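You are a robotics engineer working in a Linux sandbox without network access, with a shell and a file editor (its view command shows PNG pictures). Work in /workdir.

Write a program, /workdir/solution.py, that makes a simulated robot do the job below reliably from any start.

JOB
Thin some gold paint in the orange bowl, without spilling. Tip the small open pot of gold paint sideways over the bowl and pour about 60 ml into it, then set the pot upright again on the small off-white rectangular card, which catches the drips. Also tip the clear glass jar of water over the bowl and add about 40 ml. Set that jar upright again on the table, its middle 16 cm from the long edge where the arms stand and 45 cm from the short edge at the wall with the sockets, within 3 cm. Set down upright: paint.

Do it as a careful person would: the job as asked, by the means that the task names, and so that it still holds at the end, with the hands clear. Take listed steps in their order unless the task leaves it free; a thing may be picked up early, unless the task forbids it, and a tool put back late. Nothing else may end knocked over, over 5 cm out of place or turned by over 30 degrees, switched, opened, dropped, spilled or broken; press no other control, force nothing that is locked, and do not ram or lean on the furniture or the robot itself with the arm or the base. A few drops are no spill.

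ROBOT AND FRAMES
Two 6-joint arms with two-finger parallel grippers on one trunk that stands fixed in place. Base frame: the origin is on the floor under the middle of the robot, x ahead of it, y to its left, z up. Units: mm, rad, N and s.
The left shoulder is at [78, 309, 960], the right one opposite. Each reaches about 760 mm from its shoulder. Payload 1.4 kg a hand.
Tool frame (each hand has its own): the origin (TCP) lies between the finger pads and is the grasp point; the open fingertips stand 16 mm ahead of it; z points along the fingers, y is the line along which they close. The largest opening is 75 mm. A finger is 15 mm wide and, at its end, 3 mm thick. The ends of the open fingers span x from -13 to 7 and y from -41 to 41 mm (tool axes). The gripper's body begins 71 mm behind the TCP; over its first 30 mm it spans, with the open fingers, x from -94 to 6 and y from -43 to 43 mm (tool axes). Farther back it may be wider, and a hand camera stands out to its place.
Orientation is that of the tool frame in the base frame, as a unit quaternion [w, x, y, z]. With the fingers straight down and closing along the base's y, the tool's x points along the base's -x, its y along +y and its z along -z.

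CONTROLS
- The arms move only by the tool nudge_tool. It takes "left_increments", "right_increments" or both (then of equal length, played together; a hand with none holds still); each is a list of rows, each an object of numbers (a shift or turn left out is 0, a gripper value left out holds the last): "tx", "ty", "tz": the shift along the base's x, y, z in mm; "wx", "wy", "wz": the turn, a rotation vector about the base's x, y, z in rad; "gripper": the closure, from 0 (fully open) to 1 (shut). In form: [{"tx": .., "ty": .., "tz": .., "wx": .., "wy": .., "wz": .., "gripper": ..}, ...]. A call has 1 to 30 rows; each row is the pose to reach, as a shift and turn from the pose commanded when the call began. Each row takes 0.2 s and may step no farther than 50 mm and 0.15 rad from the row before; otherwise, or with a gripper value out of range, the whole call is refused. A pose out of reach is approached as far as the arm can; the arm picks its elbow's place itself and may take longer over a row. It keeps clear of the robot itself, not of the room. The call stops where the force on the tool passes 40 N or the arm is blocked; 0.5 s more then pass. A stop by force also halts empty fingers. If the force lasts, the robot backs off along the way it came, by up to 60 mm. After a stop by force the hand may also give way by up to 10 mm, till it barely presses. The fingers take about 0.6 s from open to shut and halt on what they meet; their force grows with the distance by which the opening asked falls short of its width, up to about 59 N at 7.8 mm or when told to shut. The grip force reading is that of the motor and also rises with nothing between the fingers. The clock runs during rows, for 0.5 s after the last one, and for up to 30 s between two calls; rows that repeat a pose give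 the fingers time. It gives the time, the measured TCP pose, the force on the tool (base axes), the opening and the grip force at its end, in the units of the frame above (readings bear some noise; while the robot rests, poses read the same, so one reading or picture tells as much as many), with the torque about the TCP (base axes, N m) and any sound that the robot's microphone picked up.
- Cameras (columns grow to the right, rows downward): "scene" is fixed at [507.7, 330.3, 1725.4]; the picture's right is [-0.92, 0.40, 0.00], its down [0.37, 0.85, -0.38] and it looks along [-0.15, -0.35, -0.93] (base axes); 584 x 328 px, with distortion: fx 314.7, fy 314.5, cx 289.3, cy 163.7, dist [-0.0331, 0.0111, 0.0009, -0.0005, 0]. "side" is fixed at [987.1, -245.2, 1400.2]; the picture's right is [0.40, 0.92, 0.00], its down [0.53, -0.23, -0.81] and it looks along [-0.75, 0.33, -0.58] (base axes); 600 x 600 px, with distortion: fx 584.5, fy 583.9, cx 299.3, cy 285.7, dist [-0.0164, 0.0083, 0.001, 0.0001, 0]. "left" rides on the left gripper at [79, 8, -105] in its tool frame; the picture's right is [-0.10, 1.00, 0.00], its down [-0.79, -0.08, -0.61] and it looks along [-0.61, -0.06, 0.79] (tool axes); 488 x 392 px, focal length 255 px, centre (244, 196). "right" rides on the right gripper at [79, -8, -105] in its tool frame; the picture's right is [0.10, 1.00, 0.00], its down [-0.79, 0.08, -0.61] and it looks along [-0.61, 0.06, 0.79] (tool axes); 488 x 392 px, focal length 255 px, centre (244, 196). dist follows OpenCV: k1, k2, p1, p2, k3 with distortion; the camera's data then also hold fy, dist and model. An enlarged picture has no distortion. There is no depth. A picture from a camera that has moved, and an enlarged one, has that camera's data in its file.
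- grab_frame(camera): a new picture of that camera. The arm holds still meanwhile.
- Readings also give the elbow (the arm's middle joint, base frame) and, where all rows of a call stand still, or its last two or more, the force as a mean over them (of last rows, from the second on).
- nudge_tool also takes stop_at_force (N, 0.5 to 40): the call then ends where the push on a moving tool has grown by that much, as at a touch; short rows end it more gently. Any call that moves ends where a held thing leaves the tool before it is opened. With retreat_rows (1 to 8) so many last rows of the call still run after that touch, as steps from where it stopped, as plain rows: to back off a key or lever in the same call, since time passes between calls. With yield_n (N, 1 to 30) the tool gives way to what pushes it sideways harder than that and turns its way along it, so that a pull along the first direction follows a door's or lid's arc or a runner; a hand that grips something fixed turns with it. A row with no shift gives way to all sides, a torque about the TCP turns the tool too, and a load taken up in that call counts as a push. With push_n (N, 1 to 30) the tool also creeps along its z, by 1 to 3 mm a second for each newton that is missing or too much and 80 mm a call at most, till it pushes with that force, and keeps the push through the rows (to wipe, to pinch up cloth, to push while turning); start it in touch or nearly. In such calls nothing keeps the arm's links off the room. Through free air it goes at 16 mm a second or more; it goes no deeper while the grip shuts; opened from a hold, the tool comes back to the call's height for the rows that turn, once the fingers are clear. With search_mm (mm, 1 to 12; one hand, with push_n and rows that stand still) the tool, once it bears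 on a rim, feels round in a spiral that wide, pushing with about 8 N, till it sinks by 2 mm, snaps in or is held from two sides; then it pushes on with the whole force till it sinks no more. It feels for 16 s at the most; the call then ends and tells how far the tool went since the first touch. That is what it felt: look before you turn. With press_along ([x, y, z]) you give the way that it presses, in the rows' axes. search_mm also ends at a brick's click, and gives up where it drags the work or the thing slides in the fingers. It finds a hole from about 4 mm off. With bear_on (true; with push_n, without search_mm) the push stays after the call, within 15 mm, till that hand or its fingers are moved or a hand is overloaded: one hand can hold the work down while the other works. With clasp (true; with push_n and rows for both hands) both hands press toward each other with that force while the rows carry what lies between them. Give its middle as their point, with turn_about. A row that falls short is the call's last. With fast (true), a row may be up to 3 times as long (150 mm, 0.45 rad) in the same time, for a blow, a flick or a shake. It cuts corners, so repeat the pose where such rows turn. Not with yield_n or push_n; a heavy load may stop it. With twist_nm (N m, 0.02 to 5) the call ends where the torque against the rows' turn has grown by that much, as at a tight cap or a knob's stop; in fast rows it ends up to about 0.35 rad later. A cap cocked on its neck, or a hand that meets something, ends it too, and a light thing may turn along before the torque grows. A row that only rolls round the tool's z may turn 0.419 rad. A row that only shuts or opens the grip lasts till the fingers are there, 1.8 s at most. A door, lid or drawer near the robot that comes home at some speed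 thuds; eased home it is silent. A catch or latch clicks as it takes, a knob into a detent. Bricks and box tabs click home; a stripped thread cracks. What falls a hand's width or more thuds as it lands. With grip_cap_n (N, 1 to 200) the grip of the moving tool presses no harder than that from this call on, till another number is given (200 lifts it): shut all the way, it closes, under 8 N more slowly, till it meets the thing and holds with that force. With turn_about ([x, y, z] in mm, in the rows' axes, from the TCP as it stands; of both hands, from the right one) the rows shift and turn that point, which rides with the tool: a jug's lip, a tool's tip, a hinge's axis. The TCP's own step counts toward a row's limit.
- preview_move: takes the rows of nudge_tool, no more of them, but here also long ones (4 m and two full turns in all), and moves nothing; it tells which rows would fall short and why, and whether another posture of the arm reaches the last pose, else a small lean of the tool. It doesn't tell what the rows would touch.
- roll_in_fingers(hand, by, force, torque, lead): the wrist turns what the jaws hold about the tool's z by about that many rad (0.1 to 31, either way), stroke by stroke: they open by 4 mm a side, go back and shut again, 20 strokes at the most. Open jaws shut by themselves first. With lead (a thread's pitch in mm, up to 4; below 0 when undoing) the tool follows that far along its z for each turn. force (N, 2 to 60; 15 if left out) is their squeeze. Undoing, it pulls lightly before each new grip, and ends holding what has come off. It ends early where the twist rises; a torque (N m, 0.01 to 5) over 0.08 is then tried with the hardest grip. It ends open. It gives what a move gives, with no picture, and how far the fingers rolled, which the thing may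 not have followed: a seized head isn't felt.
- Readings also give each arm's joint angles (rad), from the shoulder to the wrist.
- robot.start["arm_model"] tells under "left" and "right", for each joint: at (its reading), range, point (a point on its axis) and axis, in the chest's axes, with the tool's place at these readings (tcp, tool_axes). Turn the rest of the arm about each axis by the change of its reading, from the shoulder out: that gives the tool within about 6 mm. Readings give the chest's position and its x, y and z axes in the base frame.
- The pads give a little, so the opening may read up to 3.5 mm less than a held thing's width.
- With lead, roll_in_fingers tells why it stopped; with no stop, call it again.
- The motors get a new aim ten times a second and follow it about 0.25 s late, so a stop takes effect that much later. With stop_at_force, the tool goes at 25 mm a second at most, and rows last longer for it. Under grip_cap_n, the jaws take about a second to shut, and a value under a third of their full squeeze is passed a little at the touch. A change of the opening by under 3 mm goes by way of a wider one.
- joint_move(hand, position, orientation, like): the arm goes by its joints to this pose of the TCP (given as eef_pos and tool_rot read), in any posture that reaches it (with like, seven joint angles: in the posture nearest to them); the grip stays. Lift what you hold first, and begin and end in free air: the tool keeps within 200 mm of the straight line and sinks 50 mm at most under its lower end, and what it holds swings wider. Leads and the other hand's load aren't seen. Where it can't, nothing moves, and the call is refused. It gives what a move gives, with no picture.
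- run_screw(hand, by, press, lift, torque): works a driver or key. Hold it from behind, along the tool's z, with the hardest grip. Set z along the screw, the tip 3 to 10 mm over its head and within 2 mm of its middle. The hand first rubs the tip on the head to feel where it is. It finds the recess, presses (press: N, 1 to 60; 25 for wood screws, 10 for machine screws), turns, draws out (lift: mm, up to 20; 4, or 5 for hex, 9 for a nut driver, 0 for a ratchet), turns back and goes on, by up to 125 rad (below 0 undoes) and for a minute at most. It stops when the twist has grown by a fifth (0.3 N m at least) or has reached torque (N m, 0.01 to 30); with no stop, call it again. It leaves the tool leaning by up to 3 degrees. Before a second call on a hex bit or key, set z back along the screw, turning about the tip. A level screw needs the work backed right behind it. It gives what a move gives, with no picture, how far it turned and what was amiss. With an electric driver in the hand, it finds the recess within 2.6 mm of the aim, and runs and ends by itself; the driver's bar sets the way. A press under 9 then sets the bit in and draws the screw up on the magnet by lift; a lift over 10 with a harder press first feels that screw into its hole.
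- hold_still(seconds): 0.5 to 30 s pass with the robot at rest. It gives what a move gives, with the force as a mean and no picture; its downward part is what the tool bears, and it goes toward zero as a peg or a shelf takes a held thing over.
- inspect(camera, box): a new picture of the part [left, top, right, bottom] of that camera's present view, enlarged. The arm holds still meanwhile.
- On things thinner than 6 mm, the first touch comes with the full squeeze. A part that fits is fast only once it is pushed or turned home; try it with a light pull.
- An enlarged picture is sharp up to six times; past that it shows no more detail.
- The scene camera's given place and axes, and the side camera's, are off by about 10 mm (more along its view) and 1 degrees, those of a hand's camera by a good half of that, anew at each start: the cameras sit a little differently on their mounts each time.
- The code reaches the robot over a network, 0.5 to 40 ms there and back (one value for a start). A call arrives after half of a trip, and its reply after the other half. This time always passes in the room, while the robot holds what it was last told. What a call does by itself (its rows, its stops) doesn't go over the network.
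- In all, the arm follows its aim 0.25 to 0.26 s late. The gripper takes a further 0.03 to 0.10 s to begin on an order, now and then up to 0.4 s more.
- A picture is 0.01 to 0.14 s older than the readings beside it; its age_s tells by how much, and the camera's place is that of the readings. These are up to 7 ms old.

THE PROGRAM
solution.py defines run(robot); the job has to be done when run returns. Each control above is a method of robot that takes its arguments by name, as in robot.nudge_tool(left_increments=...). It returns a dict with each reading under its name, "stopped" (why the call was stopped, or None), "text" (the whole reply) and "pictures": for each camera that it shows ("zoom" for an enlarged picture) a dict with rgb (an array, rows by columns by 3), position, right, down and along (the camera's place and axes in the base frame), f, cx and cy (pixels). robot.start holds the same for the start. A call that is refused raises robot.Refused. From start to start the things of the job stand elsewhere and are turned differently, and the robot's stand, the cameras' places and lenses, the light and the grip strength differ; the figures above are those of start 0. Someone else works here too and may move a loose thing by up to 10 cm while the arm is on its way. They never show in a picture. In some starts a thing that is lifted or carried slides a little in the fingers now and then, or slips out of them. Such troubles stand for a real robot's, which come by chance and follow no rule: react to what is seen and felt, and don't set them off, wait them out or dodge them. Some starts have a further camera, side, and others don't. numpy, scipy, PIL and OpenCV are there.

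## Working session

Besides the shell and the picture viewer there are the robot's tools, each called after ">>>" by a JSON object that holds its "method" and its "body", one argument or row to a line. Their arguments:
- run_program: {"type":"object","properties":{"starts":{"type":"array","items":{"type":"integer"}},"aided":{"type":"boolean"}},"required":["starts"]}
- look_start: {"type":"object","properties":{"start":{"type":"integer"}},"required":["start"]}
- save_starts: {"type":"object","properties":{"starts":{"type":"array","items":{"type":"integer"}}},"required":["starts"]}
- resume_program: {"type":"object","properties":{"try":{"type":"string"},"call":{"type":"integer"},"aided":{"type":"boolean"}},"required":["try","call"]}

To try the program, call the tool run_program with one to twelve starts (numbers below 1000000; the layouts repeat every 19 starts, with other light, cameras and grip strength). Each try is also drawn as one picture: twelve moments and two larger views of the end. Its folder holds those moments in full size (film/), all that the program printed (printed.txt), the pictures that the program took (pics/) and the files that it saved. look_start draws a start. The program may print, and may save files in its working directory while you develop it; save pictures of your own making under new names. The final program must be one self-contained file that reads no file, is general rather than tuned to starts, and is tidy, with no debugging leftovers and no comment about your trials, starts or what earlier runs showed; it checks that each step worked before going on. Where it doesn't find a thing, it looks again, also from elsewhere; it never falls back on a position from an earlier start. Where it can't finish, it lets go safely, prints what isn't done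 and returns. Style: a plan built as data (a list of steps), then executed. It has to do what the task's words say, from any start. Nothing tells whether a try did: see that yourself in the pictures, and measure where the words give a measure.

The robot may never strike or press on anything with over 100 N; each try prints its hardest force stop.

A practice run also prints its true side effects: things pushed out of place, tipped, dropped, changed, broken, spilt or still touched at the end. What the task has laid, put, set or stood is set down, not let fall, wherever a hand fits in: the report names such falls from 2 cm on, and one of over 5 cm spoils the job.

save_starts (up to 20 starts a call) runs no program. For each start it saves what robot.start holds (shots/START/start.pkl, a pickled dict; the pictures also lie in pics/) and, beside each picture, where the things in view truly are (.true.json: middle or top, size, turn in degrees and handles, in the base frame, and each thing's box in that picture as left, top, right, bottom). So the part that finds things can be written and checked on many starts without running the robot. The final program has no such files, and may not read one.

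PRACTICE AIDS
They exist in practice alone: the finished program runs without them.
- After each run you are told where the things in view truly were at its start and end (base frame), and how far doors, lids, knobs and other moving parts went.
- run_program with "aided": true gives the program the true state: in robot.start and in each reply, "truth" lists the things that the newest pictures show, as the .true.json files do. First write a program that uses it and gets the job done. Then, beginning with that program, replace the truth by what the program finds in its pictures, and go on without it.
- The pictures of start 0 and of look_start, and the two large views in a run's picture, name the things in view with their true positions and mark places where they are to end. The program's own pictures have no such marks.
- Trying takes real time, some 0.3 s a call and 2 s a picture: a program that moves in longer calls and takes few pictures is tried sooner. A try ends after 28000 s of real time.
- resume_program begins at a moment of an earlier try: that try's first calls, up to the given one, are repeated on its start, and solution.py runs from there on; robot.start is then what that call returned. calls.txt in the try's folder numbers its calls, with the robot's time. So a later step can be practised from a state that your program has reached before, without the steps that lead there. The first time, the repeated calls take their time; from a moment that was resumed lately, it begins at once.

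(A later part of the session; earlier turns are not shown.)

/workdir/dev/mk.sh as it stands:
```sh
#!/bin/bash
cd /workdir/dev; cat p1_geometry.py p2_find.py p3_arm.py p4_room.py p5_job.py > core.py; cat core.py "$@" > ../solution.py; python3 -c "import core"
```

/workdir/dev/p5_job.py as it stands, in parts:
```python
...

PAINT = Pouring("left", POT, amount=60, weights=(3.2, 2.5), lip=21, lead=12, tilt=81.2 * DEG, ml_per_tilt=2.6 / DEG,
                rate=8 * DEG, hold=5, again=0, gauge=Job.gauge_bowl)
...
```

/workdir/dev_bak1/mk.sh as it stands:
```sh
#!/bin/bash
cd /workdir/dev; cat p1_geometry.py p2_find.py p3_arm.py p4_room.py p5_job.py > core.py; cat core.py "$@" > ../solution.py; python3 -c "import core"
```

```bash
cd /workdir/dev; cp ../solution.py ../dev_bak2/final_v3.py; cp p2_find.py ../dev_bak2/p2_find_v3.py; echo "V=dict()" > x_v.py; ./mk.sh x_v.py d_log.py x_paint.py
```

```text
(no output)
```

>>> {"method": "run_program", "body": {
  "starts": [185,191,193,144,83,72],
  "aided": true
}}

```text
start 185: the program ran to its end; ended at 115 s after 66 calls; force stops 0; side effects: paint jar tipped; spilled 44 ml or g; paint jar is still touched; something was spilt; picture: runs/051_start185/film.png
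truly, at the start (base frame, mm): poster paint jar middle [428.0, 214.0, 793.0], turned -33.0 degrees; bead bowl middle [441.0, 29.0, 775.0], turned -14.0 degrees; cardboard gift tag middle [474.0, 327.0, 751.0], turned 62.0 degrees; rinsing jar middle [322.0, -144.0, 795.0], turned 113.0 degrees; craft table front top [395.0, 120.0, 750.0], turned -90.0 degrees; lid middle [330.0, 270.0, 757.0], turned -90.0 degrees
truly, at the end (base frame, mm): poster paint jar middle [365.0, 418.0, 886.0], turned 67.0 degrees; bead bowl middle [441.0, 29.0, 775.0], turned -14.0 degrees; cardboard gift tag middle [474.0, 327.0, 751.0], turned 62.0 degrees; rinsing jar middle [322.0, -144.0, 795.0], turned 113.0 degrees; craft table front top [395.0, 120.0, 750.0], turned -90.0 degrees; lid middle [330.0, 270.0, 757.0], turned -90.0 degrees; plain cardboard petal middle [604.0, 625.0, 751.0], turned -76.0 degrees; cream board disc middle [702.0, 405.0, 751.0], turned -90.0 degrees; socket switch middle [602.0, -608.0, 920.0], turned to 0.0 degrees (shut 0.0, open 16.0); mirror tray middle [590.0, 762.0, 759.0], turned -87.0 degrees; glue gun plug middle [690.0, -607.0, 920.0], turned 180.0 degrees
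truly, parts that move: socket switch turns from 0 (shut) to 16 (open) degrees: 0 at the start, 0 to 0 on the way, 0 at the end; glue gun trigger turns from 0 (shut) to 16 (open) degrees: -0 at the start, -0 to -0 on the way, -0 at the end; glue gun stand turns from 0 (shut) to 135 (open) degrees: -0 at the start, -0 to -0 on the way, -0 at the end; glue gun switch slides from 0 (shut) to 9 (open) mm: -0 at the start, -0 to -0 on the way, -0 at the end
full: believed 81.1 true 81
before 0 gauge 66 expected 59.7 then 59.7 top-up None
dump tilt 108
Done.

start 191: the program ran to its end; ended at 117 s after 67 calls; force stops 0; side effects: paint jar tipped; spilled 38 ml or g; paint jar is still touched; something was spilt; picture: runs/051_start191/film.png
truly, at the start (base frame, mm): poster paint jar middle [568.0, 73.0, 793.0], turned 158.0 degrees; bead bowl middle [535.0, -65.0, 775.0], turned 96.0 degrees; cardboard gift tag middle [574.0, 214.0, 751.0], turned 110.0 degrees; rinsing jar middle [410.0, -217.0, 795.0], turned 32.0 degrees; craft table front top [495.0, 70.0, 750.0], turned -90.0 degrees; lid middle [430.0, 220.0, 757.0], turned -90.0 degrees
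truly, at the end (base frame, mm): poster paint jar middle [479.0, 402.0, 886.0], turned -148.0 degrees; bead bowl middle [535.0, -65.0, 775.0], turned 96.0 degrees; cardboard gift tag middle [574.0, 214.0, 751.0], turned 110.0 degrees; rinsing jar middle [410.0, -217.0, 795.0], turned 32.0 degrees; craft table front top [495.0, 70.0, 750.0], turned -90.0 degrees; lid middle [430.0, 220.0, 757.0], turned -90.0 degrees; cream board disc middle [802.0, 355.0, 751.0], turned -90.0 degrees; mirror tray middle [690.0, 712.0, 759.0], turned -87.0 degrees; plain cardboard petal middle [844.0, 578.0, 751.0], turned -98.0 degrees; paste dish middle [805.0, 667.0, 766.0], turned -90.0 degrees
truly, parts that move: socket switch turns from 0 (shut) to 16 (open) degrees: 0 at the start, 0 to 0 on the way, 0 at the end; glue gun trigger turns from 0 (shut) to 16 (open) degrees: -0 at the start, -0 to -0 on the way, -0 at the end; glue gun stand turns from 0 (shut) to 135 (open) degrees: -0 at the start, -0 to -0 on the way, -0 at the end
full: believed 81.3 true 82
before 0 gauge 62 expected 60.3 then 60.3 top-up None
dump tilt 107
Done.

start 193: the program ran to its end; ended at 122 s after 67 calls; force stops 0; side effects: paint jar tipped; spilled 41 ml or g; paint jar is still touched; something was spilt; picture: runs/051_start193/film.png
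truly, at the start (base frame, mm): poster paint jar middle [504.0, 88.0, 793.0], turned 29.0 degrees; bead bowl middle [514.0, -149.0, 775.0], turned 27.0 degrees; cardboard gift tag middle [543.0, 256.0, 751.0], turned 110.0 degrees; rinsing jar middle [382.0, -245.0, 795.0], turned -88.0 degrees; craft table front top [445.0, 20.0, 750.0], turned -90.0 degrees; lid middle [380.0, 170.0, 757.0], turned -90.0 degrees
truly, at the end (base frame, mm): poster paint jar middle [418.0, 435.0, 892.0], turned 20.0 degrees; bead bowl middle [514.0, -149.0, 775.0], turned 27.0 degrees; cardboard gift tag middle [543.0, 256.0, 751.0], turned 110.0 degrees; rinsing jar middle [382.0, -245.0, 795.0], turned -88.0 degrees; craft table front top [445.0, 20.0, 750.0], turned -90.0 degrees; plain cardboard petal middle [654.0, 525.0, 751.0], turned -76.0 degrees; lid middle [380.0, 170.0, 757.0], turned -90.0 degrees; mirror tray middle [640.0, 662.0, 759.0], turned -87.0 degrees; cream board disc middle [752.0, 305.0, 751.0], turned -90.0 degrees; paste dish middle [755.0, 617.0, 766.0], turned -90.0 degrees
truly, parts that move: glue gun trigger turns from 0 (shut) to 16 (open) degrees: -0 at the start, -0 to -0 on the way, -0 at the end; glue gun stand turns from 0 (shut) to 135 (open) degrees: -0 at the start, -0 to -0 on the way, -0 at the end; socket switch turns from 0 (shut) to 16 (open) degrees: 0 at the start, 0 to 0 on the way, 0 at the end; glue gun switch slides from 0 (shut) to 9 (open) mm: -0 at the start, -0 to -0 on the way, -0 at the end
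full: believed 81.2 true 81
before 0 gauge 57 expected 59.9 then 58.8 top-up None
dump tilt 103
Done.

start 144: the program ran to its end; ended at 118 s after 67 calls; force stops 0; side effects: paint jar tipped; spilled 37 ml or g; paint jar is still touched; something was spilt; picture: runs/051_start144/film.png
truly, at the start (base frame, mm): poster paint jar middle [434.0, 92.0, 793.0], turned -142.0 degrees; bead bowl middle [482.0, -56.0, 775.0], turned 152.0 degrees; cardboard gift tag middle [429.0, 326.0, 751.0], turned -114.0 degrees; rinsing jar middle [326.0, -276.0, 795.0], turned -68.0 degrees; craft table front top [395.0, 70.0, 750.0], turned -90.0 degrees; lid middle [330.0, 220.0, 757.0], turned -90.0 degrees; glue gun stand middle [643.0, -143.0, 766.0], turned to -0.0 degrees (shut 0.0, open 135.0); loaded glue stick middle [703.0, -237.0, 868.0], turned 124.0 degrees; glue gun middle [681.0, -204.0, 778.0], turned 124.0 degrees; plain cardboard petal middle [604.0, 575.0, 751.0], turned -76.0 degrees
truly, at the end (base frame, mm): poster paint jar middle [369.0, 422.0, 891.0], turned -162.0 degrees; bead bowl middle [482.0, -56.0, 775.0], turned 152.0 degrees; cardboard gift tag middle [429.0, 326.0, 751.0], turned -114.0 degrees; rinsing jar middle [326.0, -276.0, 795.0], turned -68.0 degrees; craft table front top [395.0, 70.0, 750.0], turned -90.0 degrees; lid middle [330.0, 220.0, 757.0], turned -90.0 degrees; plain cardboard petal middle [604.0, 575.0, 751.0], turned -76.0 degrees; cream board disc middle [702.0, 355.0, 751.0], turned -90.0 degrees; mirror tray middle [590.0, 712.0, 759.0], turned -87.0 degrees; socket switch middle [602.0, -658.0, 920.0], turned to 0.0 degrees (shut 0.0, open 16.0); paste dish middle [705.0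, 667.0, 766.0], turned -90.0 degrees; plain cardboard petal middle [744.0, 578.0, 751.0], turned -98.0 degrees
truly, parts that move: glue gun stand turns from 0 (shut) to 135 (open) degrees: -0 at the start, -0 to -0 on the way, -0 at the end; socket switch turns from 0 (shut) to 16 (open) degrees: 0 at the start, 0 to 0 on the way, 0 at the end; glue gun switch slides from 0 (shut) to 9 (open) mm: -0 at the start, -0 to -0 on the way, -0 at the end; glue gun trigger turns from 0 (shut) to 16 (open) degrees: -0 at the start, -0 to -0 on the way, -0 at the end
full: believed 80.8 true 82
before 0 gauge 70 expected 59.0 then 59.9 top-up None
dump tilt 108
Done.

start 83: the program ran to its end; ended at 118 s after 67 calls; force stops 0; side effects: paint jar tipped; spilled 42 ml or g; paint jar is still touched; something was spilt; picture: runs/051_start83/film.png
truly, at the start (base frame, mm): poster paint jar middle [512.0, -27.0, 793.0], turned 156.0 degrees; bead bowl middle [351.0, -91.0, 775.0], turned -26.0 degrees; cardboard gift tag middle [467.0, 205.0, 751.0], turned -101.0 degrees; rinsing jar middle [334.0, -357.0, 795.0], turned 54.0 degrees; craft table front top [395.0, 20.0, 750.0], turned -90.0 degrees; lid middle [330.0, 170.0, 757.0], turned -90.0 degrees; plain cardboard petal middle [604.0, 525.0, 751.0], turned -76.0 degrees; glue gun stand middle [643.0, -193.0, 766.0], turned to -0.0 degrees (shut 0.0, open 135.0); loaded glue stick middle [703.0, -287.0, 868.0], turned 124.0 degrees; glue gun middle [681.0, -254.0, 778.0], turned 124.0 degrees
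truly, at the end (base frame, mm): poster paint jar middle [372.0, 429.0, 897.0], turned -146.0 degrees; bead bowl middle [351.0, -91.0, 775.0], turned -26.0 degrees; cardboard gift tag middle [467.0, 205.0, 751.0], turned -101.0 degrees; rinsing jar middle [334.0, -357.0, 795.0], turned 54.0 degrees; craft table front top [395.0, 20.0, 750.0], turned -90.0 degrees; lid middle [330.0, 170.0, 757.0], turned -90.0 degrees; plain cardboard petal middle [604.0, 525.0, 751.0], turned -76.0 degrees; mirror tray middle [590.0, 662.0, 759.0], turned -87.0 degrees; cream board disc middle [702.0, 305.0, 751.0], turned -90.0 degrees; paste dish middle [705.0, 617.0, 766.0], turned -90.0 degrees; socket switch middle [602.0, -708.0, 920.0], turned to 0.0 degrees (shut 0.0, open 16.0)
truly, parts that move: glue gun stand turns from 0 (shut) to 135 (open) degrees: -0 at the start, -0 to -0 on the way, -0 at the end; socket switch turns from 0 (shut) to 16 (open) degrees: 0 at the start, 0 to 0 on the way, 0 at the end; glue gun switch slides from 0 (shut) to 9 (open) mm: -0 at the start, -0 to -0 on the way, -0 at the end; glue gun trigger turns from 0 (shut) to 16 (open) degrees: -0 at the start, -0 to -0 on the way, -0 at the end
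full: believed 80.9 true 81
before 0 gauge 66 expected 59.2 then 60.1 top-up None
dump tilt 106
Done.

start 72: the program ran to its end; ended at 142 s after 86 calls; force stops 0; side effects: paint jar tipped; spilled 48 ml or g; paint jar is still touched; something was spilt; picture: runs/051_start72/film.png
truly, at the start (base frame, mm): poster paint jar middle [512.0, 52.0, 793.0], turned -5.0 degrees; bead bowl middle [512.0, -87.0, 775.0], turned -69.0 degrees; cardboard gift tag middle [472.0, 263.0, 751.0], turned 0.0 degrees; rinsing jar middle [410.0, -266.0, 795.0], turned 162.0 degrees; craft table front top [445.0, 20.0, 750.0], turned -90.0 degrees; lid middle [380.0, 170.0, 757.0], turned -90.0 degrees
truly, at the end (base frame, mm): poster paint jar middle [423.0, 365.0, 888.0], turned -89.0 degrees; bead bowl middle [512.0, -87.0, 775.0], turned -69.0 degrees; cardboard gift tag middle [472.0, 263.0, 751.0], turned 0.0 degrees; rinsing jar middle [410.0, -266.0, 795.0], turned 162.0 degrees; craft table front top [445.0, 20.0, 750.0], turned -90.0 degrees; lid middle [380.0, 170.0, 757.0], turned -90.0 degrees; plain cardboard petal middle [654.0, 525.0, 751.0], turned -76.0 degrees; cream board disc middle [752.0, 305.0, 751.0], turned -90.0 degrees; plain cardboard petal middle [794.0, 528.0, 751.0], turned -98.0 degrees
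truly, parts that move: socket switch turns from 0 (shut) to 16 (open) degrees: 0 at the start, 0 to 0 on the way, 0 at the end; glue gun trigger turns from 0 (shut) to 16 (open) degrees: -0 at the start, -0 to -0 on the way, -0 at the end; glue gun stand turns from 0 (shut) to 135 (open) degrees: -0 at the start, -0 to -0 on the way, -0 at the end
Trouble in the step 'pick up the paint pot': the left arm stopped short: stopped in row 8 (left hand): the held thing left the tool; the commanded pose is now the measured one.
full: believed 81.1 true 81
before 0 gauge 62 expected 59.7 then 59.7 top-up None
dump tilt 108
Done.
```

```bash
cd /workdir/runs; ls; ls 051_start72 050_start193; for d in 044* 045* 046* 047* 048* 049* 050*; do echo "== $d"; cat $d/printed.txt; done; grep -l -r "spilled" --include=*.txt --include=*.json . | head -30
```

```text
002_start12
003_start0
005_start0
005_start13
005_start4
006_start0
007_start0
008_start20
008_start21
008_start22
008_start23
008_start24
008_start25
008_start26
008_start27
008_start28
008_start29
008_start30
008_start31
009_start0
009_start21
009_start26
009_start28
010_start0
010_start13
010_start2
010_start4
010_start7
010_start9
011_start38
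011_start40
011_start45
011_start47
011_start50
011_start51
012_start57
012_start59
012_start64
012_start66
012_start69
012_start70
013_start76
013_start79
013_start83
013_start84
013_start88
013_start94
014_start100
014_start101
014_start103
014_start105
014_start106
014_start96
014_start98
014_start99
015_start114
015_start117
015_start122
015_start126
015_start130
015_start132
016_start114
016_start126
016_start47
016_start83
016_start96
017_start41
017_start43
017_start49
017_start54
017_start62
017_start72
018_start42
018_start44
018_start46
018_start48
018_start52
018_start53
019_start133
019_start134
019_start136
019_start44
019_start46
019_start53
020_start135
020_start137
020_start138
020_start140
021_start142
021_start143
021_start144
021_start145
022_start146
022_start147
022_start148
022_start149
022_start150
022_start151
022_start152
022_start153
022_start154
022_start155
023_start156
023_start157
023_start158
023_start159
023_start160
023_start161
023_start162
023_start163
023_start164
024_start158
025_start156
025_start157
025_start158
025_start44
026_start158
027_start158
028_start157
029_start44
030_start156
031_start156
032_start157
033_start158
034_start44
035_start156
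036_start156
037_start158
038_start157
039_start44
040_start165
040_start166
040_start167
040_start168
040_start169
040_start170
040_start171
040_start172
040_start173
040_start174
041_start0
041_start12
041_start13
041_start14
041_start16
041_start18
041_start3
041_start9
042_start175
042_start176
042_start177
042_start178
042_start179
042_start180
042_start181
042_start182
042_start183
042_start184
043_start185
043_start186
043_start187
043_start188
043_start189
043_start190
043_start191
043_start192
043_start193
044_start191
045_start191
046_start191
047_start185
048_start185
049_start193
050_start185
050_start191
050_start193
051_start144
051_start185
051_start191
051_start193
051_start72
051_start83
050_start193:
calls.txt
film.png
log.pkl
log.txt
moves.pkl
printed.txt
solution.py

051_start72:
calls.txt
film
film.png
log.pkl
log.txt
moves.pkl
pics
printed.txt
solution.py
== 044_start191
left hand would fall short: row 28 (row 28: joint 6 at its end (1 is at the shoulder); short by 2.0 mm and 0.105 rad; no clear posture reaches the last pose from here; it does with the tool turned by [-0.035, 0.105, 0.244] rad about the base axes)
== 045_start191
-30 57.2 every row is in reach
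== 046_start191
Traceback (most recent call last):
  File "solution.py", line 15, in run
    r=robot.nudge_tool(left_increments=rows); robot.hold_still(seconds=30); r=robot.hold_still(seconds=20)
                                              ~~~~~~~~~~~~~~~~^^^^^^^^^^^^
Refused: the controller broke the call off; the robot may have moved
== 047_start185
-60 57.5 every row is in reach
== 048_start185
-60 57.3 every row is in reach
== 049_start193
-60 58.5 every row is in reach
== 050_start185
full: believed 80.7 true 86
before 0 gauge 86 expected 58.7 then 58.7 top-up None
dump tilt 116
Done.
== 050_start191
Trouble in the step 'pour': the left arm could not tip the paint pot back.
full: believed 81.5 true 86
before 0 gauge 84 expected 60.8 then 60.8 top-up None
dump tilt 113
Done.
== 050_start193
full: believed 81.2 true 81
before 0 gauge 54 expected 60.1 then 53.1 top-up None
dump tilt 104
Done.
```

```bash
cd /workdir/dev; cat x_base.py x_dump.py; cat t_vol3.py | head -60; cat lg.py; grep -E "POURED|SLIDE|PRINT" ../runs/051_start{191,144,72}/log.txt
```

```text
import pickle, copyreg
class Stop(BaseException): pass
_aim_at=Job.aim_at_bowl
def aim_at_bowl(self,arm,pouring):
    stance=_aim_at(self,arm,pouring)
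    if pouring.vessel is JAR:
        arm.make_up_lag(0.7)
        st=dict(stance=stance,cal=vars(self.calibration),places={t.name:tuple(p) for t,p in self.room.places.items()},
            front=tuple(self.room.front),wall=tuple(self.room.wall),aim=tuple(arm.aim),target=arm.target,trim=arm.trim,weight=arm.weight,load=tuple(arm.load.pose),
            start={k:v for k,v in self.robot.start.items()},level=self.level_before[JAR],taken=self.taken_from[JAR],table=vars(self.table))
        st['table']={k:v for k,v in st['table'].items() if isinstance(v,(np.ndarray,float,int,list,dict))}
        pickle.dump(st,open('state.pkl','wb')); print('stance',np.array(stance)/DEG,list(vars(self.table)),list(st['table']))
        raise Stop
    return stance
Job.aim_at_bowl=aim_at_bowl
_run=run
def run(robot):
    try: _run(robot)
    except Stop: pass
import numpy as np
def run(robot):
    s=robot.start; p=np.array(s['left_eef_pos'])
    goal=np.array([440.,330.,960.]); shift=goal-p; up=np.array([0,0,shift[2]])
    row=lambda t,w=(0,0,0):dict(zip(('tx','ty','tz','wx','wy','wz'),map(float,[*t,*w])))
    robot.nudge_tool(left_increments=[row(up*k/6) for k in range(1,7)]+[row(up+(shift-up)*k/22) for k in range(1,23)])
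    w,x,y,z=s['left_tool_rot']; fwd=np.array([2*(x*z+w*y),2*(y*z-w*x)]); az=np.arctan2(fwd[1],fwd[0])
    for aside in (60,-60,75,-75,45,-45,90,-90,30,-30):
        a=az+np.radians(aside); axis=np.array([-np.sin(a),np.cos(a),0])
        rows=[row((0,0,0),axis*np.radians(110)*k/28) for k in range(1,29)]
        t=robot.preview_move(left_increments=rows)['text']
        if 'would fall short' not in t: break
        last=t
    else: print(last); return
    r=robot.nudge_tool(left_increments=rows); robot.hold_still(seconds=30); r=robot.hold_still(seconds=20)
    print(aside,r['left_finger_gap'],t[-80:])
from lg import *
from t_vol import hidden_load
from t_vol2 import level
import sys
items=[]
for a in sys.argv[1:]:
    run,i=a.split(':'); l=load(run)[int(i)]; v=hidden_load(l,l['view']); p=Pose(*l['places']['bowl']); s=fit(v,BOWL.parts,p,on_table(BOWL),9)
    h,c=level(v,s.pose); print(a,(s.pose.p-p.p).round(1),round(s.score,2),h,round(level(v,p)[0],1),(v.pose.p-p.p).round())
    im=v.rgb.copy(); dots(im,v.project(s.pose.apply(58.3*unit_circle(40)+51*UP)),(0,255,255)); dots(im,v.project(s.pose.apply(np.interp(h,BOWL_DEPTHS,BOWL_RADII)*unit_circle(30)+h*UP)),(0,0,255))
    items.append((a,im[:230]))
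sheet(items,3,488)
import pickle, numpy as np, cv2
from core import *
def mkview(d):
    v=View.__new__(View); v.__dict__.update(d); v.pose=Pose(*d['pose'])
    if v.free is None: v.free=np.ones(v.rgb.shape[:2],bool)
    elif v.free.ndim==1: v.free=np.unpackbits(v.free)[:v.rgb.shape[0]*v.rgb.shape[1]].reshape(v.rgb.shape[:2])>0
    return v
def load(run):
    L=pickle.load(open(f'/workdir/runs/{run}/log.pkl','rb'))
    for l in L:
        if 'view' in l: l['view']=mkview(l['view'])
        if l.get('tool') is not None: l['tool']=Pose(*l['tool'])
    return L
def dots(im,uv,col=(255,0,0),r=12):
    for u,v in np.asarray(uv).reshape(-1,2):
        if abs(u)<5000 and abs(v)<5000: cv2.circle(im,(int(round(u*16)),int(round(v*16))),r,col,-1,cv2.LINE_AA,4)
def sheet(items,cols,w,out='/workdir/m.png'):
    ims=[]
    for t,im in items:
        im=cv2.resize(im,(w,int(im.shape[0]*w/im.shape[1])),interpolation=cv2.INTER_AREA if w<im.shape[1] else cv2.INTER_CUBIC)
        if im.ndim==2: im=np.repeat(im[...,None],3,-1)
        cv2.putText(im,str(t),(3,14),0,0.5,(255,0,255),1,cv2.LINE_AA); ims.append(im)
    rows=[]
    for i in range(0,len(ims),cols):
        r=ims[i:i+cols]; H=max(a.shape[0] for a in r); R=np.zeros((H,w*cols,3),np.uint8)
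        for j,a in enumerate(r): R[:a.shape[0],j*w:(j+1)*w]=a
        rows.append(R)
    cv2.imwrite(out,np.vstack(rows)[...,::-1])
../runs/051_start191/log.txt:  42  42.5   SLIDE drop -1.6 turn 0.5 tilt 0.5 z 794.3
../runs/051_start191/log.txt:  45  46.1   SLIDE drop -0.0 turn 0.0 tilt 1.3 z 863.1
../runs/051_start191/log.txt:  47  47.4   SLIDE drop 0.2 turn 0.0 tilt 0.2 z 877.5
../runs/051_start191/log.txt:  53  53.6   SLIDE drop 0.4 turn 2.0 tilt 42.2 z 875.3
../runs/051_start191/log.txt:  68  65.6 PRINT full: believed 81.3 true 82
../runs/051_start191/log.txt:  77  76.9   POURED paint pot asked 81.2 expected 60.3
../runs/051_start191/log.txt:  80  79.8   SLIDE drop -0.2 turn -0.0 tilt 1.4 z 881.3
../runs/051_start191/log.txt:  80  79.8 PRINT before 0 gauge 62 expected 60.3 then 60.3 top-up None
../runs/051_start191/log.txt: 139 117.3 PRINT dump tilt 107
../runs/051_start191/log.txt: 139 117.3 PRINT Done.
../runs/051_start144/log.txt:  43  41.4   SLIDE drop -0.2 turn 0.5 tilt 0.5 z 793.1
../runs/051_start144/log.txt:  46  45.1   SLIDE drop -0.0 turn 0.5 tilt 0.5 z 865.6
../runs/051_start144/log.txt:  48  47.6   SLIDE drop -0.0 turn -0.5 tilt 0.3 z 876.6
../runs/051_start144/log.txt:  55  53.8   SLIDE drop 1.8 turn 6.5 tilt 39.5 z 875.7
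../runs/051_start144/log.txt:  71  66.1 PRINT full: believed 80.8 true 82
../runs/051_start144/log.txt:  80  77.2   POURED paint pot asked 81.2 expected 59.0
../runs/051_start144/log.txt:  84  80.2   SLIDE drop 0.6 turn -0.5 tilt 0.9 z 879.1
../runs/051_start144/log.txt:  85  80.2 PRINT before 0 gauge 70 expected 59.0 then 59.9 top-up None
../runs/051_start144/log.txt: 145 118.2 PRINT dump tilt 108
../runs/051_start144/log.txt: 145 118.2 PRINT Done.
../runs/051_start72/log.txt:  36  41.8   SLIDE drop -0.6 turn 0.5 tilt 0.5 z 793.7
../runs/051_start72/log.txt:  37  45.6 PRINT Trouble in the step 'pick up the paint pot': the left arm stopped short: stopped in row 8 (left hand): the held thing left the tool; the commanded pose is now the measured one.
../runs/051_start72/log.txt:  49  66.5   SLIDE drop -1.0 turn 0.5 tilt 0.5 z 793.8
../runs/051_start72/log.txt:  52  70.2   SLIDE drop -0.0 turn 0.0 tilt 1.4 z 863.2
../runs/051_start72/log.txt:  54  71.8   SLIDE drop -0.0 turn 0.0 tilt 0.5 z 878.3
../runs/051_start72/log.txt:  62  78.0   SLIDE drop 0.2 turn 0.0 tilt 43.6 z 875.4
../runs/051_start72/log.txt: 108  90.0 PRINT full: believed 81.1 true 81
../runs/051_start72/log.txt: 127 101.2   POURED paint pot asked 81.2 expected 59.7
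../runs/051_start72/log.txt: 131 104.2   SLIDE drop -0.0 turn 0.0 tilt 1.4 z 879.9
../runs/051_start72/log.txt: 132 104.2 PRINT before 0 gauge 62 expected 59.7 then 59.7 top-up None
../runs/051_start72/log.txt: 187 141.8 PRINT dump tilt 108
../runs/051_start72/log.txt: 187 141.8 PRINT Done.
```

```bash
cd /workdir/dev; echo "V=dict(base=True)" > x_v.py; ./mk.sh x_v.py d_log.py x_paint.py
```

```text
(no output)
```

>>> {"method": "run_program", "body": {
  "starts": [144,72,191],
  "aided": true
}}

```text
start 144: the program ran to its end; ended at 82 s after 42 calls; force stops 0; side effects: paint jar tipped; spilled 106 ml or g; paint jar is still touched; something was spilt; picture: runs/052_start144/film.png
truly, at the start (base frame, mm): poster paint jar middle [434.0, 92.0, 793.0], turned -142.0 degrees; bead bowl middle [482.0, -56.0, 775.0], turned 152.0 degrees; cardboard gift tag middle [429.0, 326.0, 751.0], turned -114.0 degrees; rinsing jar middle [326.0, -276.0, 795.0], turned -68.0 degrees; craft table front top [395.0, 70.0, 750.0], turned -90.0 degrees; lid middle [330.0, 220.0, 757.0], turned -90.0 degrees; glue gun stand middle [643.0, -143.0, 766.0], turned to -0.0 degrees (shut 0.0, open 135.0); loaded glue stick middle [703.0, -237.0, 868.0], turned 124.0 degrees; glue gun middle [681.0, -204.0, 778.0], turned 124.0 degrees; plain cardboard petal middle [604.0, 575.0, 751.0], turned -76.0 degrees
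truly, at the end (base frame, mm): poster paint jar middle [374.0, 422.0, 890.0], turned -164.0 degrees; bead bowl middle [482.0, -56.0, 775.0], turned 152.0 degrees; cardboard gift tag middle [429.0, 326.0, 751.0], turned -114.0 degrees; rinsing jar middle [326.0, -276.0, 795.0], turned -68.0 degrees; craft table front top [395.0, 70.0, 750.0], turned -90.0 degrees; lid middle [330.0, 220.0, 757.0], turned -90.0 degrees; plain cardboard petal middle [604.0, 575.0, 751.0], turned -76.0 degrees; cream board disc middle [702.0, 355.0, 751.0], turned -90.0 degrees; mirror tray middle [590.0, 712.0, 759.0], turned -87.0 degrees; socket switch middle [602.0, -658.0, 920.0], turned to 0.0 degrees (shut 0.0, open 16.0); plain cardboard petal middle [744.0, 578.0, 751.0], turned -98.0 degrees; paste dish middle [705.0, 667.0, 766.0], turned -90.0 degrees
truly, parts that move: glue gun stand turns from 0 (shut) to 135 (open) degrees: -0 at the start, -0 to -0 on the way, -0 at the end; socket switch turns from 0 (shut) to 16 (open) degrees: 0 at the start, 0 to 0 on the way, 0 at the end; glue gun switch slides from 0 (shut) to 9 (open) mm: -0 at the start, -0 to -0 on the way, -0 at the end; glue gun trigger turns from 0 (shut) to 16 (open) degrees: -0 at the start, -0 to -0 on the way, -0 at the end
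dump tilt 107
Done.

start 72: the program ran to its end; ended at 84 s after 42 calls; force stops 0; side effects: paint jar tipped; spilled 108 ml or g; paint jar is still touched; something was spilt; picture: runs/052_start72/film.png
truly, at the start (base frame, mm): poster paint jar middle [512.0, 52.0, 793.0], turned -5.0 degrees; bead bowl middle [512.0, -87.0, 775.0], turned -69.0 degrees; cardboard gift tag middle [472.0, 263.0, 751.0], turned 0.0 degrees; rinsing jar middle [410.0, -266.0, 795.0], turned 162.0 degrees; craft table front top [445.0, 20.0, 750.0], turned -90.0 degrees; lid middle [380.0, 170.0, 757.0], turned -90.0 degrees
truly, at the end (base frame, mm): poster paint jar middle [428.0, 366.0, 893.0], turned -76.0 degrees; bead bowl middle [512.0, -87.0, 775.0], turned -69.0 degrees; cardboard gift tag middle [472.0, 263.0, 751.0], turned 0.0 degrees; rinsing jar middle [410.0, -266.0, 795.0], turned 162.0 degrees; craft table front top [445.0, 20.0, 750.0], turned -90.0 degrees; lid middle [380.0, 170.0, 757.0], turned -90.0 degrees; plain cardboard petal middle [654.0, 525.0, 751.0], turned -76.0 degrees; cream board disc middle [752.0, 305.0, 751.0], turned -90.0 degrees
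truly, parts that move: socket switch turns from 0 (shut) to 16 (open) degrees: 0 at the start, 0 to 0 on the way, 0 at the end; glue gun trigger turns from 0 (shut) to 16 (open) degrees: -0 at the start, -0 to -0 on the way, -0 at the end; glue gun stand turns from 0 (shut) to 135 (open) degrees: -0 at the start, -0 to -0 on the way, -0 at the end
dump tilt 109
Done.

start 191: the program ran to its end; ended at 84 s after 42 calls; force stops 0; side effects: paint jar tipped; spilled 108 ml or g; paint jar is still touched; something was spilt; picture: runs/052_start191/film.png
truly, at the start (base frame, mm): poster paint jar middle [568.0, 73.0, 793.0], turned 158.0 degrees; bead bowl middle [535.0, -65.0, 775.0], turned 96.0 degrees; cardboard gift tag middle [574.0, 214.0, 751.0], turned 110.0 degrees; rinsing jar middle [410.0, -217.0, 795.0], turned 32.0 degrees; craft table front top [495.0, 70.0, 750.0], turned -90.0 degrees; lid middle [430.0, 220.0, 757.0], turned -90.0 degrees
truly, at the end (base frame, mm): poster paint jar middle [486.0, 357.0, 895.0], turned 139.0 degrees; bead bowl middle [535.0, -65.0, 775.0], turned 96.0 degrees; cardboard gift tag middle [574.0, 214.0, 751.0], turned 110.0 degrees; rinsing jar middle [410.0, -217.0, 795.0], turned 32.0 degrees; craft table front top [495.0, 70.0, 750.0], turned -90.0 degrees; lid middle [430.0, 220.0, 757.0], turned -90.0 degrees; cream board disc middle [802.0, 355.0, 751.0], turned -90.0 degrees; scalloped mirror petal middle [858.0, 166.0, 766.0], turned -90.0 degrees
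truly, parts that move: socket switch turns from 0 (shut) to 16 (open) degrees: 0 at the start, 0 to 0 on the way, 0 at the end; glue gun trigger turns from 0 (shut) to 16 (open) degrees: -0 at the start, -0 to -0 on the way, -0 at the end; glue gun stand turns from 0 (shut) to 135 (open) degrees: -0 at the start, -0 to -0 on the way, -0 at the end
dump tilt 110
Done.
```

```bash
cd /workdir/dev; sed -i 's/tilt=81.2 \* DEG/tilt=79.8 * DEG/' p5_job.py; grep -n "^PAINT" p5_job.py; echo "V=dict()" > x_v.py; ./mk.sh x_v.py d_log.py x_paint.py
```

```text
383:PAINT = Pouring("left", POT, amount=60, weights=(3.2, 2.5), lip=21, lead=12, tilt=79.8 * DEG, ml_per_tilt=2.6 / DEG,
```

>>> {"method": "run_program", "body": {
  "starts": [144,72,175,177,179,181,183,187],
  "aided": true
}}

```text
start 144: the program ran to its end; ended at 117 s after 67 calls; force stops 0; side effects: paint jar tipped; spilled 50 ml or g; paint jar is still touched; something was spilt; picture: runs/053_start144/film.png
truly, at the start (base frame, mm): poster paint jar middle [434.0, 92.0, 793.0], turned -142.0 degrees; bead bowl middle [482.0, -56.0, 775.0], turned 152.0 degrees; cardboard gift tag middle [429.0, 326.0, 751.0], turned -114.0 degrees; rinsing jar middle [326.0, -276.0, 795.0], turned -68.0 degrees; craft table front top [395.0, 70.0, 750.0], turned -90.0 degrees; lid middle [330.0, 220.0, 757.0], turned -90.0 degrees; glue gun stand middle [643.0, -143.0, 766.0], turned to -0.0 degrees (shut 0.0, open 135.0); loaded glue stick middle [703.0, -237.0, 868.0], turned 124.0 degrees; glue gun middle [681.0, -204.0, 778.0], turned 124.0 degrees; plain cardboard petal middle [604.0, 575.0, 751.0], turned -76.0 degrees
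truly, at the end (base frame, mm): poster paint jar middle [371.0, 424.0, 890.0], turned -161.0 degrees; bead bowl middle [482.0, -56.0, 775.0], turned 152.0 degrees; cardboard gift tag middle [429.0, 326.0, 751.0], turned -114.0 degrees; rinsing jar middle [326.0, -276.0, 795.0], turned -68.0 degrees; craft table front top [395.0, 70.0, 750.0], turned -90.0 degrees; lid middle [330.0, 220.0, 757.0], turned -90.0 degrees; plain cardboard petal middle [604.0, 575.0, 751.0], turned -76.0 degrees; cream board disc middle [702.0, 355.0, 751.0], turned -90.0 degrees; mirror tray middle [590.0, 712.0, 759.0], turned -87.0 degrees; socket switch middle [602.0, -658.0, 920.0], turned to 0.0 degrees (shut 0.0, open 16.0); paste dish middle [705.0, 667.0, 766.0], turned -90.0 degrees; plain cardboard petal middle [744.0, 578.0, 751.0], turned -98.0 degrees
truly, parts that move: glue gun stand turns from 0 (shut) to 135 (open) degrees: -0 at the start, -0 to -0 on the way, -0 at the end; socket switch turns from 0 (shut) to 16 (open) degrees: 0 at the start, 0 to 0 on the way, 0 at the end; glue gun switch slides from 0 (shut) to 9 (open) mm: -0 at the start, -0 to -0 on the way, -0 at the end; glue gun trigger turns from 0 (shut) to 16 (open) degrees: -0 at the start, -0 to -0 on the way, -0 at the end
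full: believed 79.7 true 79
before 0 gauge 50 expected 59.8 then 50.6 top-up 61
dump tilt 108
Done.

start 72: the program ran to its end; ended at 117 s after 67 calls; force stops 0; side effects: paint jar tipped; spilled 51 ml or g; paint jar is still touched; something was spilt; picture: runs/053_start72/film.png
truly, at the start (base frame, mm): poster paint jar middle [512.0, 52.0, 793.0], turned -5.0 degrees; bead bowl middle [512.0, -87.0, 775.0], turned -69.0 degrees; cardboard gift tag middle [472.0, 263.0, 751.0], turned 0.0 degrees; rinsing jar middle [410.0, -266.0, 795.0], turned 162.0 degrees; craft table front top [445.0, 20.0, 750.0], turned -90.0 degrees; lid middle [380.0, 170.0, 757.0], turned -90.0 degrees
truly, at the end (base frame, mm): poster paint jar middle [425.0, 369.0, 888.0], turned -87.0 degrees; bead bowl middle [512.0, -87.0, 775.0], turned -69.0 degrees; cardboard gift tag middle [472.0, 263.0, 751.0], turned 0.0 degrees; rinsing jar middle [410.0, -266.0, 795.0], turned 162.0 degrees; craft table front top [445.0, 20.0, 750.0], turned -90.0 degrees; lid middle [380.0, 170.0, 757.0], turned -90.0 degrees; plain cardboard petal middle [654.0, 525.0, 751.0], turned -76.0 degrees; cream board disc middle [752.0, 305.0, 751.0], turned -90.0 degrees; plain cardboard petal middle [794.0, 528.0, 751.0], turned -98.0 degrees
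truly, parts that move: socket switch turns from 0 (shut) to 16 (open) degrees: 0 at the start, 0 to 0 on the way, 0 at the end; glue gun trigger turns from 0 (shut) to 16 (open) degrees: -0 at the start, -0 to -0 on the way, -0 at the end; glue gun stand turns from 0 (shut) to 135 (open) degrees: -0 at the start, -0 to -0 on the way, -0 at the end
full: believed 79.7 true 80
before 0 gauge 54 expected 59.7 then 59.7 top-up None
dump tilt 110
Done.

start 175: the program ran to its end; ended at 120 s after 67 calls; force stops 0; side effects: paint jar tipped; spilled 50 ml or g; paint jar is still touched; something was spilt; picture: runs/053_start175/film.png
truly, at the start (base frame, mm): poster paint jar middle [394.0, 49.0, 793.0], turned 51.0 degrees; bead bowl middle [472.0, -87.0, 775.0], turned 14.0 degrees; cardboard gift tag middle [505.0, 191.0, 751.0], turned 114.0 degrees; rinsing jar middle [367.0, -307.0, 795.0], turned -168.0 degrees; craft table front top [445.0, 20.0, 750.0], turned -90.0 degrees; lid middle [380.0, 170.0, 757.0], turned -90.0 degrees
truly, at the end (base frame, mm): poster paint jar middle [431.0, 385.0, 893.0], turned -160.0 degrees; bead bowl middle [472.0, -87.0, 775.0], turned 14.0 degrees; cardboard gift tag middle [505.0, 191.0, 751.0], turned 114.0 degrees; rinsing jar middle [367.0, -307.0, 795.0], turned -168.0 degrees; craft table front top [445.0, 20.0, 750.0], turned -90.0 degrees; lid middle [380.0, 170.0, 757.0], turned -90.0 degrees; plain cardboard petal middle [654.0, 525.0, 751.0], turned -76.0 degrees; cream board disc middle [752.0, 305.0, 751.0], turned -90.0 degrees; mirror tray middle [640.0, 662.0, 759.0], turned -87.0 degrees; paste dish middle [755.0, 617.0, 766.0], turned -90.0 degrees; plain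 cardboard petal middle [794.0, 528.0, 751.0], turned -98.0 degrees
truly, parts that move: glue gun trigger turns from 0 (shut) to 16 (open) degrees: -0 at the start, -0 to -0 on the way, -0 at the end; glue gun stand turns from 0 (shut) to 135 (open) degrees: -0 at the start, -0 to -0 on the way, -0 at the end; socket switch turns from 0 (shut) to 16 (open) degrees: 0 at the start, 0 to 0 on the way, 0 at the end
full: believed 79.4 true 80
before 0 gauge 60 expected 59.0 then 59.0 top-up None
dump tilt 110
Done.

start 177: the program ran to its end; ended at 118 s after 67 calls; force stops 0; side effects: paint jar tipped; spilled 48 ml or g; paint jar is still touched; something was spilt; picture: runs/053_start177/film.png
truly, at the start (base frame, mm): poster paint jar middle [517.0, 79.0, 793.0], turned 90.0 degrees; bead bowl middle [487.0, -78.0, 775.0], turned 52.0 degrees; cardboard gift tag middle [467.0, 225.0, 751.0], turned -46.0 degrees; rinsing jar middle [358.0, -275.0, 795.0], turned 144.0 degrees; craft table front top [395.0, 70.0, 750.0], turned -90.0 degrees; lid middle [330.0, 220.0, 757.0], turned -90.0 degrees; glue gun switch middle [675.0, -228.0, 839.0], slid to -0.0 (shut 0.0, open 9.0); glue gun stand middle [643.0, -143.0, 766.0], turned to -0.0 degrees (shut 0.0, open 135.0); plain cardboard petal middle [604.0, 575.0, 751.0], turned -76.0 degrees; loaded glue stick middle [703.0, -237.0, 868.0], turned 124.0 degrees; glue gun middle [681.0, -204.0, 778.0], turned 124.0 degrees
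truly, at the end (base frame, mm): poster paint jar middle [383.0, 393.0, 891.0], turned -167.0 degrees; bead bowl middle [487.0, -78.0, 775.0], turned 52.0 degrees; cardboard gift tag middle [467.0, 225.0, 751.0], turned -46.0 degrees; rinsing jar middle [358.0, -275.0, 795.0], turned 144.0 degrees; craft table front top [395.0, 70.0, 750.0], turned -90.0 degrees; lid middle [330.0, 220.0, 757.0], turned -90.0 degrees; plain cardboard petal middle [604.0, 575.0, 751.0], turned -76.0 degrees; cream board disc middle [702.0, 355.0, 751.0], turned -90.0 degrees; socket switch middle [602.0, -658.0, 920.0], turned to 0.0 degrees (shut 0.0, open 16.0); mirror tray middle [590.0, 712.0, 759.0], turned -87.0 degrees; plain cardboard petal middle [744.0, 578.0, 751.0], turned -98.0 degrees; paste dish middle [705.0, 667.0, 766.0], turned -90.0 degrees
truly, parts that move: glue gun switch slides from 0 (shut) to 9 (open) mm: -0 at the start, -0 to -0 on the way, -0 at the end; glue gun stand turns from 0 (shut) to 135 (open) degrees: -0 at the start, -0 to -0 on the way, -0 at the end; socket switch turns from 0 (shut) to 16 (open) degrees: 0 at the start, 0 to 0 on the way, 0 at the end; glue gun trigger turns from 0 (shut) to 16 (open) degrees: -0 at the start, -0 to -0 on the way, -0 at the end
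full: believed 79.5 true 80
before 0 gauge 54 expected 59.1 then 59.1 top-up None
dump tilt 111
Done.

start 179: the program ran to its end; ended at 114 s after 66 calls; force stops 0; side effects: paint jar tipped; spilled 53 ml or g; paint jar is still touched; something was spilt; picture: runs/053_start179/film.png
truly, at the start (base frame, mm): poster paint jar middle [471.0, 97.0, 793.0], turned -179.0 degrees; bead bowl middle [325.0, -58.0, 775.0], turned -77.0 degrees; cardboard gift tag middle [448.0, 259.0, 751.0], turned 61.0 degrees; rinsing jar middle [329.0, -213.0, 795.0], turned 155.0 degrees; craft table front top [395.0, 70.0, 750.0], turned -90.0 degrees; lid middle [330.0, 220.0, 757.0], turned -90.0 degrees; glue gun stand middle [643.0, -143.0, 766.0], turned to -0.0 degrees (shut 0.0, open 135.0); loaded glue stick middle [703.0, -237.0, 868.0], turned 124.0 degrees; plain cardboard petal middle [604.0, 575.0, 751.0], turned -76.0 degrees; glue gun middle [681.0, -204.0, 778.0], turned 124.0 degrees
truly, at the end (base frame, mm): poster paint jar middle [369.0, 415.0, 894.0], turned -143.0 degrees; bead bowl middle [325.0, -58.0, 775.0], turned -77.0 degrees; cardboard gift tag middle [448.0, 259.0, 751.0], turned 61.0 degrees; rinsing jar middle [329.0, -213.0, 795.0], turned 155.0 degrees; craft table front top [395.0, 70.0, 750.0], turned -90.0 degrees; lid middle [330.0, 220.0, 757.0], turned -90.0 degrees; plain cardboard petal middle [604.0, 575.0, 751.0], turned -76.0 degrees; cream board disc middle [702.0, 355.0, 751.0], turned -90.0 degrees; socket switch middle [602.0, -658.0, 920.0], turned to 0.0 degrees (shut 0.0, open 16.0); mirror tray middle [590.0, 712.0, 759.0], turned -87.0 degrees; plain cardboard petal middle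 [744.0, 578.0, 751.0], turned -98.0 degrees; paste dish middle [705.0, 667.0, 766.0], turned -90.0 degrees; glue gun plug middle [690.0, -657.0, 920.0], turned 180.0 degrees
truly, parts that move: glue gun stand turns from 0 (shut) to 135 (open) degrees: -0 at the start, -0 to -0 on the way, -0 at the end; socket switch turns from 0 (shut) to 16 (open) degrees: 0 at the start, 0 to 0 on the way, 0 at the end; glue gun trigger turns from 0 (shut) to 16 (open) degrees: -0 at the start, -0 to -0 on the way, -0 at the end; glue gun switch slides from 0 (shut) to 9 (open) mm: -0 at the start, -0 to -0 on the way, -0 at the end
full: believed 79.1 true 79
before 0 gauge 58 expected 58.3 then 52.7 top-up None
dump tilt 108
Done.

start 181: the program ran to its end; ended at 114 s after 67 calls; force stops 0; side effects: paint jar tipped; spilled 51 ml or g; paint jar is still touched; something was spilt; picture: runs/053_start181/film.png
truly, at the start (base frame, mm): poster paint jar middle [490.0, 86.0, 793.0], turned -13.0 degrees; bead bowl middle [455.0, -57.0, 775.0], turned 94.0 degrees; cardboard gift tag middle [523.0, 226.0, 751.0], turned 65.0 degrees; rinsing jar middle [415.0, -302.0, 795.0], turned 11.0 degrees; craft table front top [445.0, 70.0, 750.0], turned -90.0 degrees; lid middle [380.0, 220.0, 757.0], turned -90.0 degrees
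truly, at the end (base frame, mm): poster paint jar middle [423.0, 377.0, 893.0], turned -40.0 degrees; bead bowl middle [455.0, -57.0, 775.0], turned 94.0 degrees; cardboard gift tag middle [523.0, 226.0, 751.0], turned 65.0 degrees; rinsing jar middle [415.0, -302.0, 795.0], turned 11.0 degrees; craft table front top [445.0, 70.0, 750.0], turned -90.0 degrees; lid middle [380.0, 220.0, 757.0], turned -90.0 degrees; cream board disc middle [752.0, 355.0, 751.0], turned -90.0 degrees; socket switch middle [652.0, -658.0, 920.0], turned to 0.0 degrees (shut 0.0, open 16.0); plain cardboard petal middle [794.0, 578.0, 751.0], turned -98.0 degrees
truly, parts that move: socket switch turns from 0 (shut) to 16 (open) degrees: 0 at the start, 0 to 0 on the way, 0 at the end; glue gun trigger turns from 0 (shut) to 16 (open) degrees: -0 at the start, -0 to -0 on the way, -0 at the end; glue gun stand turns from 0 (shut) to 135 (open) degrees: -0 at the start, -0 to -0 on the way, -0 at the end; glue gun switch slides from 0 (shut) to 9 (open) mm: -0 at the start, -0 to -0 on the way, -0 at the end
full: believed 79.3 true 80
before 0 gauge 57 expected 58.8 then 58.8 top-up None
dump tilt 110
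Done.

start 183: the program ran to its end; ended at 117 s after 66 calls; force stops 0; side effects: paint jar tipped; spilled 52 ml or g; paint jar is still touched; something was spilt; picture: runs/053_start183/film.png
truly, at the start (base frame, mm): poster paint jar middle [497.0, 146.0, 793.0], turned 43.0 degrees; bead bowl middle [499.0, 17.0, 775.0], turned 103.0 degrees; cardboard gift tag middle [388.0, 380.0, 751.0], turned -124.0 degrees; rinsing jar middle [359.0, -168.0, 795.0], turned -95.0 degrees; craft table front top [395.0, 120.0, 750.0], turned -90.0 degrees; lid middle [330.0, 270.0, 757.0], turned -90.0 degrees
truly, at the end (base frame, mm): poster paint jar middle [377.0, 368.0, 891.0], turned -166.0 degrees; bead bowl middle [499.0, 17.0, 775.0], turned 103.0 degrees; cardboard gift tag middle [388.0, 380.0, 751.0], turned -124.0 degrees; rinsing jar middle [359.0, -168.0, 795.0], turned -95.0 degrees; craft table front top [395.0, 120.0, 750.0], turned -90.0 degrees; lid middle [330.0, 270.0, 757.0], turned -90.0 degrees; cream board disc middle [702.0, 405.0, 751.0], turned -90.0 degrees; socket switch middle [602.0, -608.0, 920.0], turned to 0.0 degrees (shut 0.0, open 16.0); plain cardboard petal middle [604.0, 625.0, 751.0], turned -76.0 degrees; scalloped mirror petal middle [758.0, 216.0, 766.0], turned -90.0 degrees; glue gun plug middle [690.0, -607.0, 920.0], turned 180.0 degrees; narrow mirror petal middle [756.0, 190.0, 757.0], turned -90.0 degrees
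truly, parts that move: socket switch turns from 0 (shut) to 16 (open) degrees: 0 at the start, 0 to 0 on the way, 0 at the end; glue gun stand turns from 0 (shut) to 135 (open) degrees: -0 at the start, -0 to -0 on the way, -0 at the end; glue gun trigger turns from 0 (shut) to 16 (open) degrees: -0 at the start, -0 to -0 on the way, -0 at the end
full: believed 79.5 true 80
before 0 gauge 59 expected 59.2 then 60.1 top-up None
dump tilt 109
Done.

start 187: the program ran to its end; ended at 119 s after 67 calls; force stops 0; side effects: paint jar tipped; spilled 45 ml or g; paint jar is still touched; something was spilt; picture: runs/053_start187/film.png
truly, at the start (base frame, mm): poster paint jar middle [470.0, 69.0, 793.0], turned 108.0 degrees; bead bowl middle [570.0, -58.0, 775.0], turned 173.0 degrees; cardboard gift tag middle [522.0, 189.0, 751.0], turned -105.0 degrees; rinsing jar middle [388.0, -305.0, 795.0], turned -10.0 degrees; craft table front top [445.0, 70.0, 750.0], turned -90.0 degrees; lid middle [380.0, 220.0, 757.0], turned -90.0 degrees
truly, at the end (base frame, mm): poster paint jar middle [436.0, 383.0, 889.0], turned -175.0 degrees; bead bowl middle [570.0, -58.0, 775.0], turned 173.0 degrees; cardboard gift tag middle [522.0, 189.0, 751.0], turned -105.0 degrees; rinsing jar middle [388.0, -305.0, 795.0], turned -10.0 degrees; craft table front top [445.0, 70.0, 750.0], turned -90.0 degrees; lid middle [380.0, 220.0, 757.0], turned -90.0 degrees; cream board disc middle [752.0, 355.0, 751.0], turned -90.0 degrees; socket switch middle [652.0, -658.0, 920.0], turned to 0.0 degrees (shut 0.0, open 16.0); paste dish middle [755.0, 667.0, 766.0], turned -90.0 degrees
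truly, parts that move: socket switch turns from 0 (shut) to 16 (open) degrees: 0 at the start, 0 to 0 on the way, 0 at the end; glue gun switch slides from 0 (shut) to 9 (open) mm: -0 at the start, -0 to -0 on the way, -0 at the end; glue gun trigger turns from 0 (shut) to 16 (open) degrees: -0 at the start, -0 to -0 on the way, -0 at the end; glue gun stand turns from 0 (shut) to 135 (open) degrees: -0 at the start, -0 to -0 on the way, -0 at the end
full: believed 80.1 true 80
before 0 gauge 64 expected 60.7 then 60.7 top-up None
dump tilt 110
Done.
```

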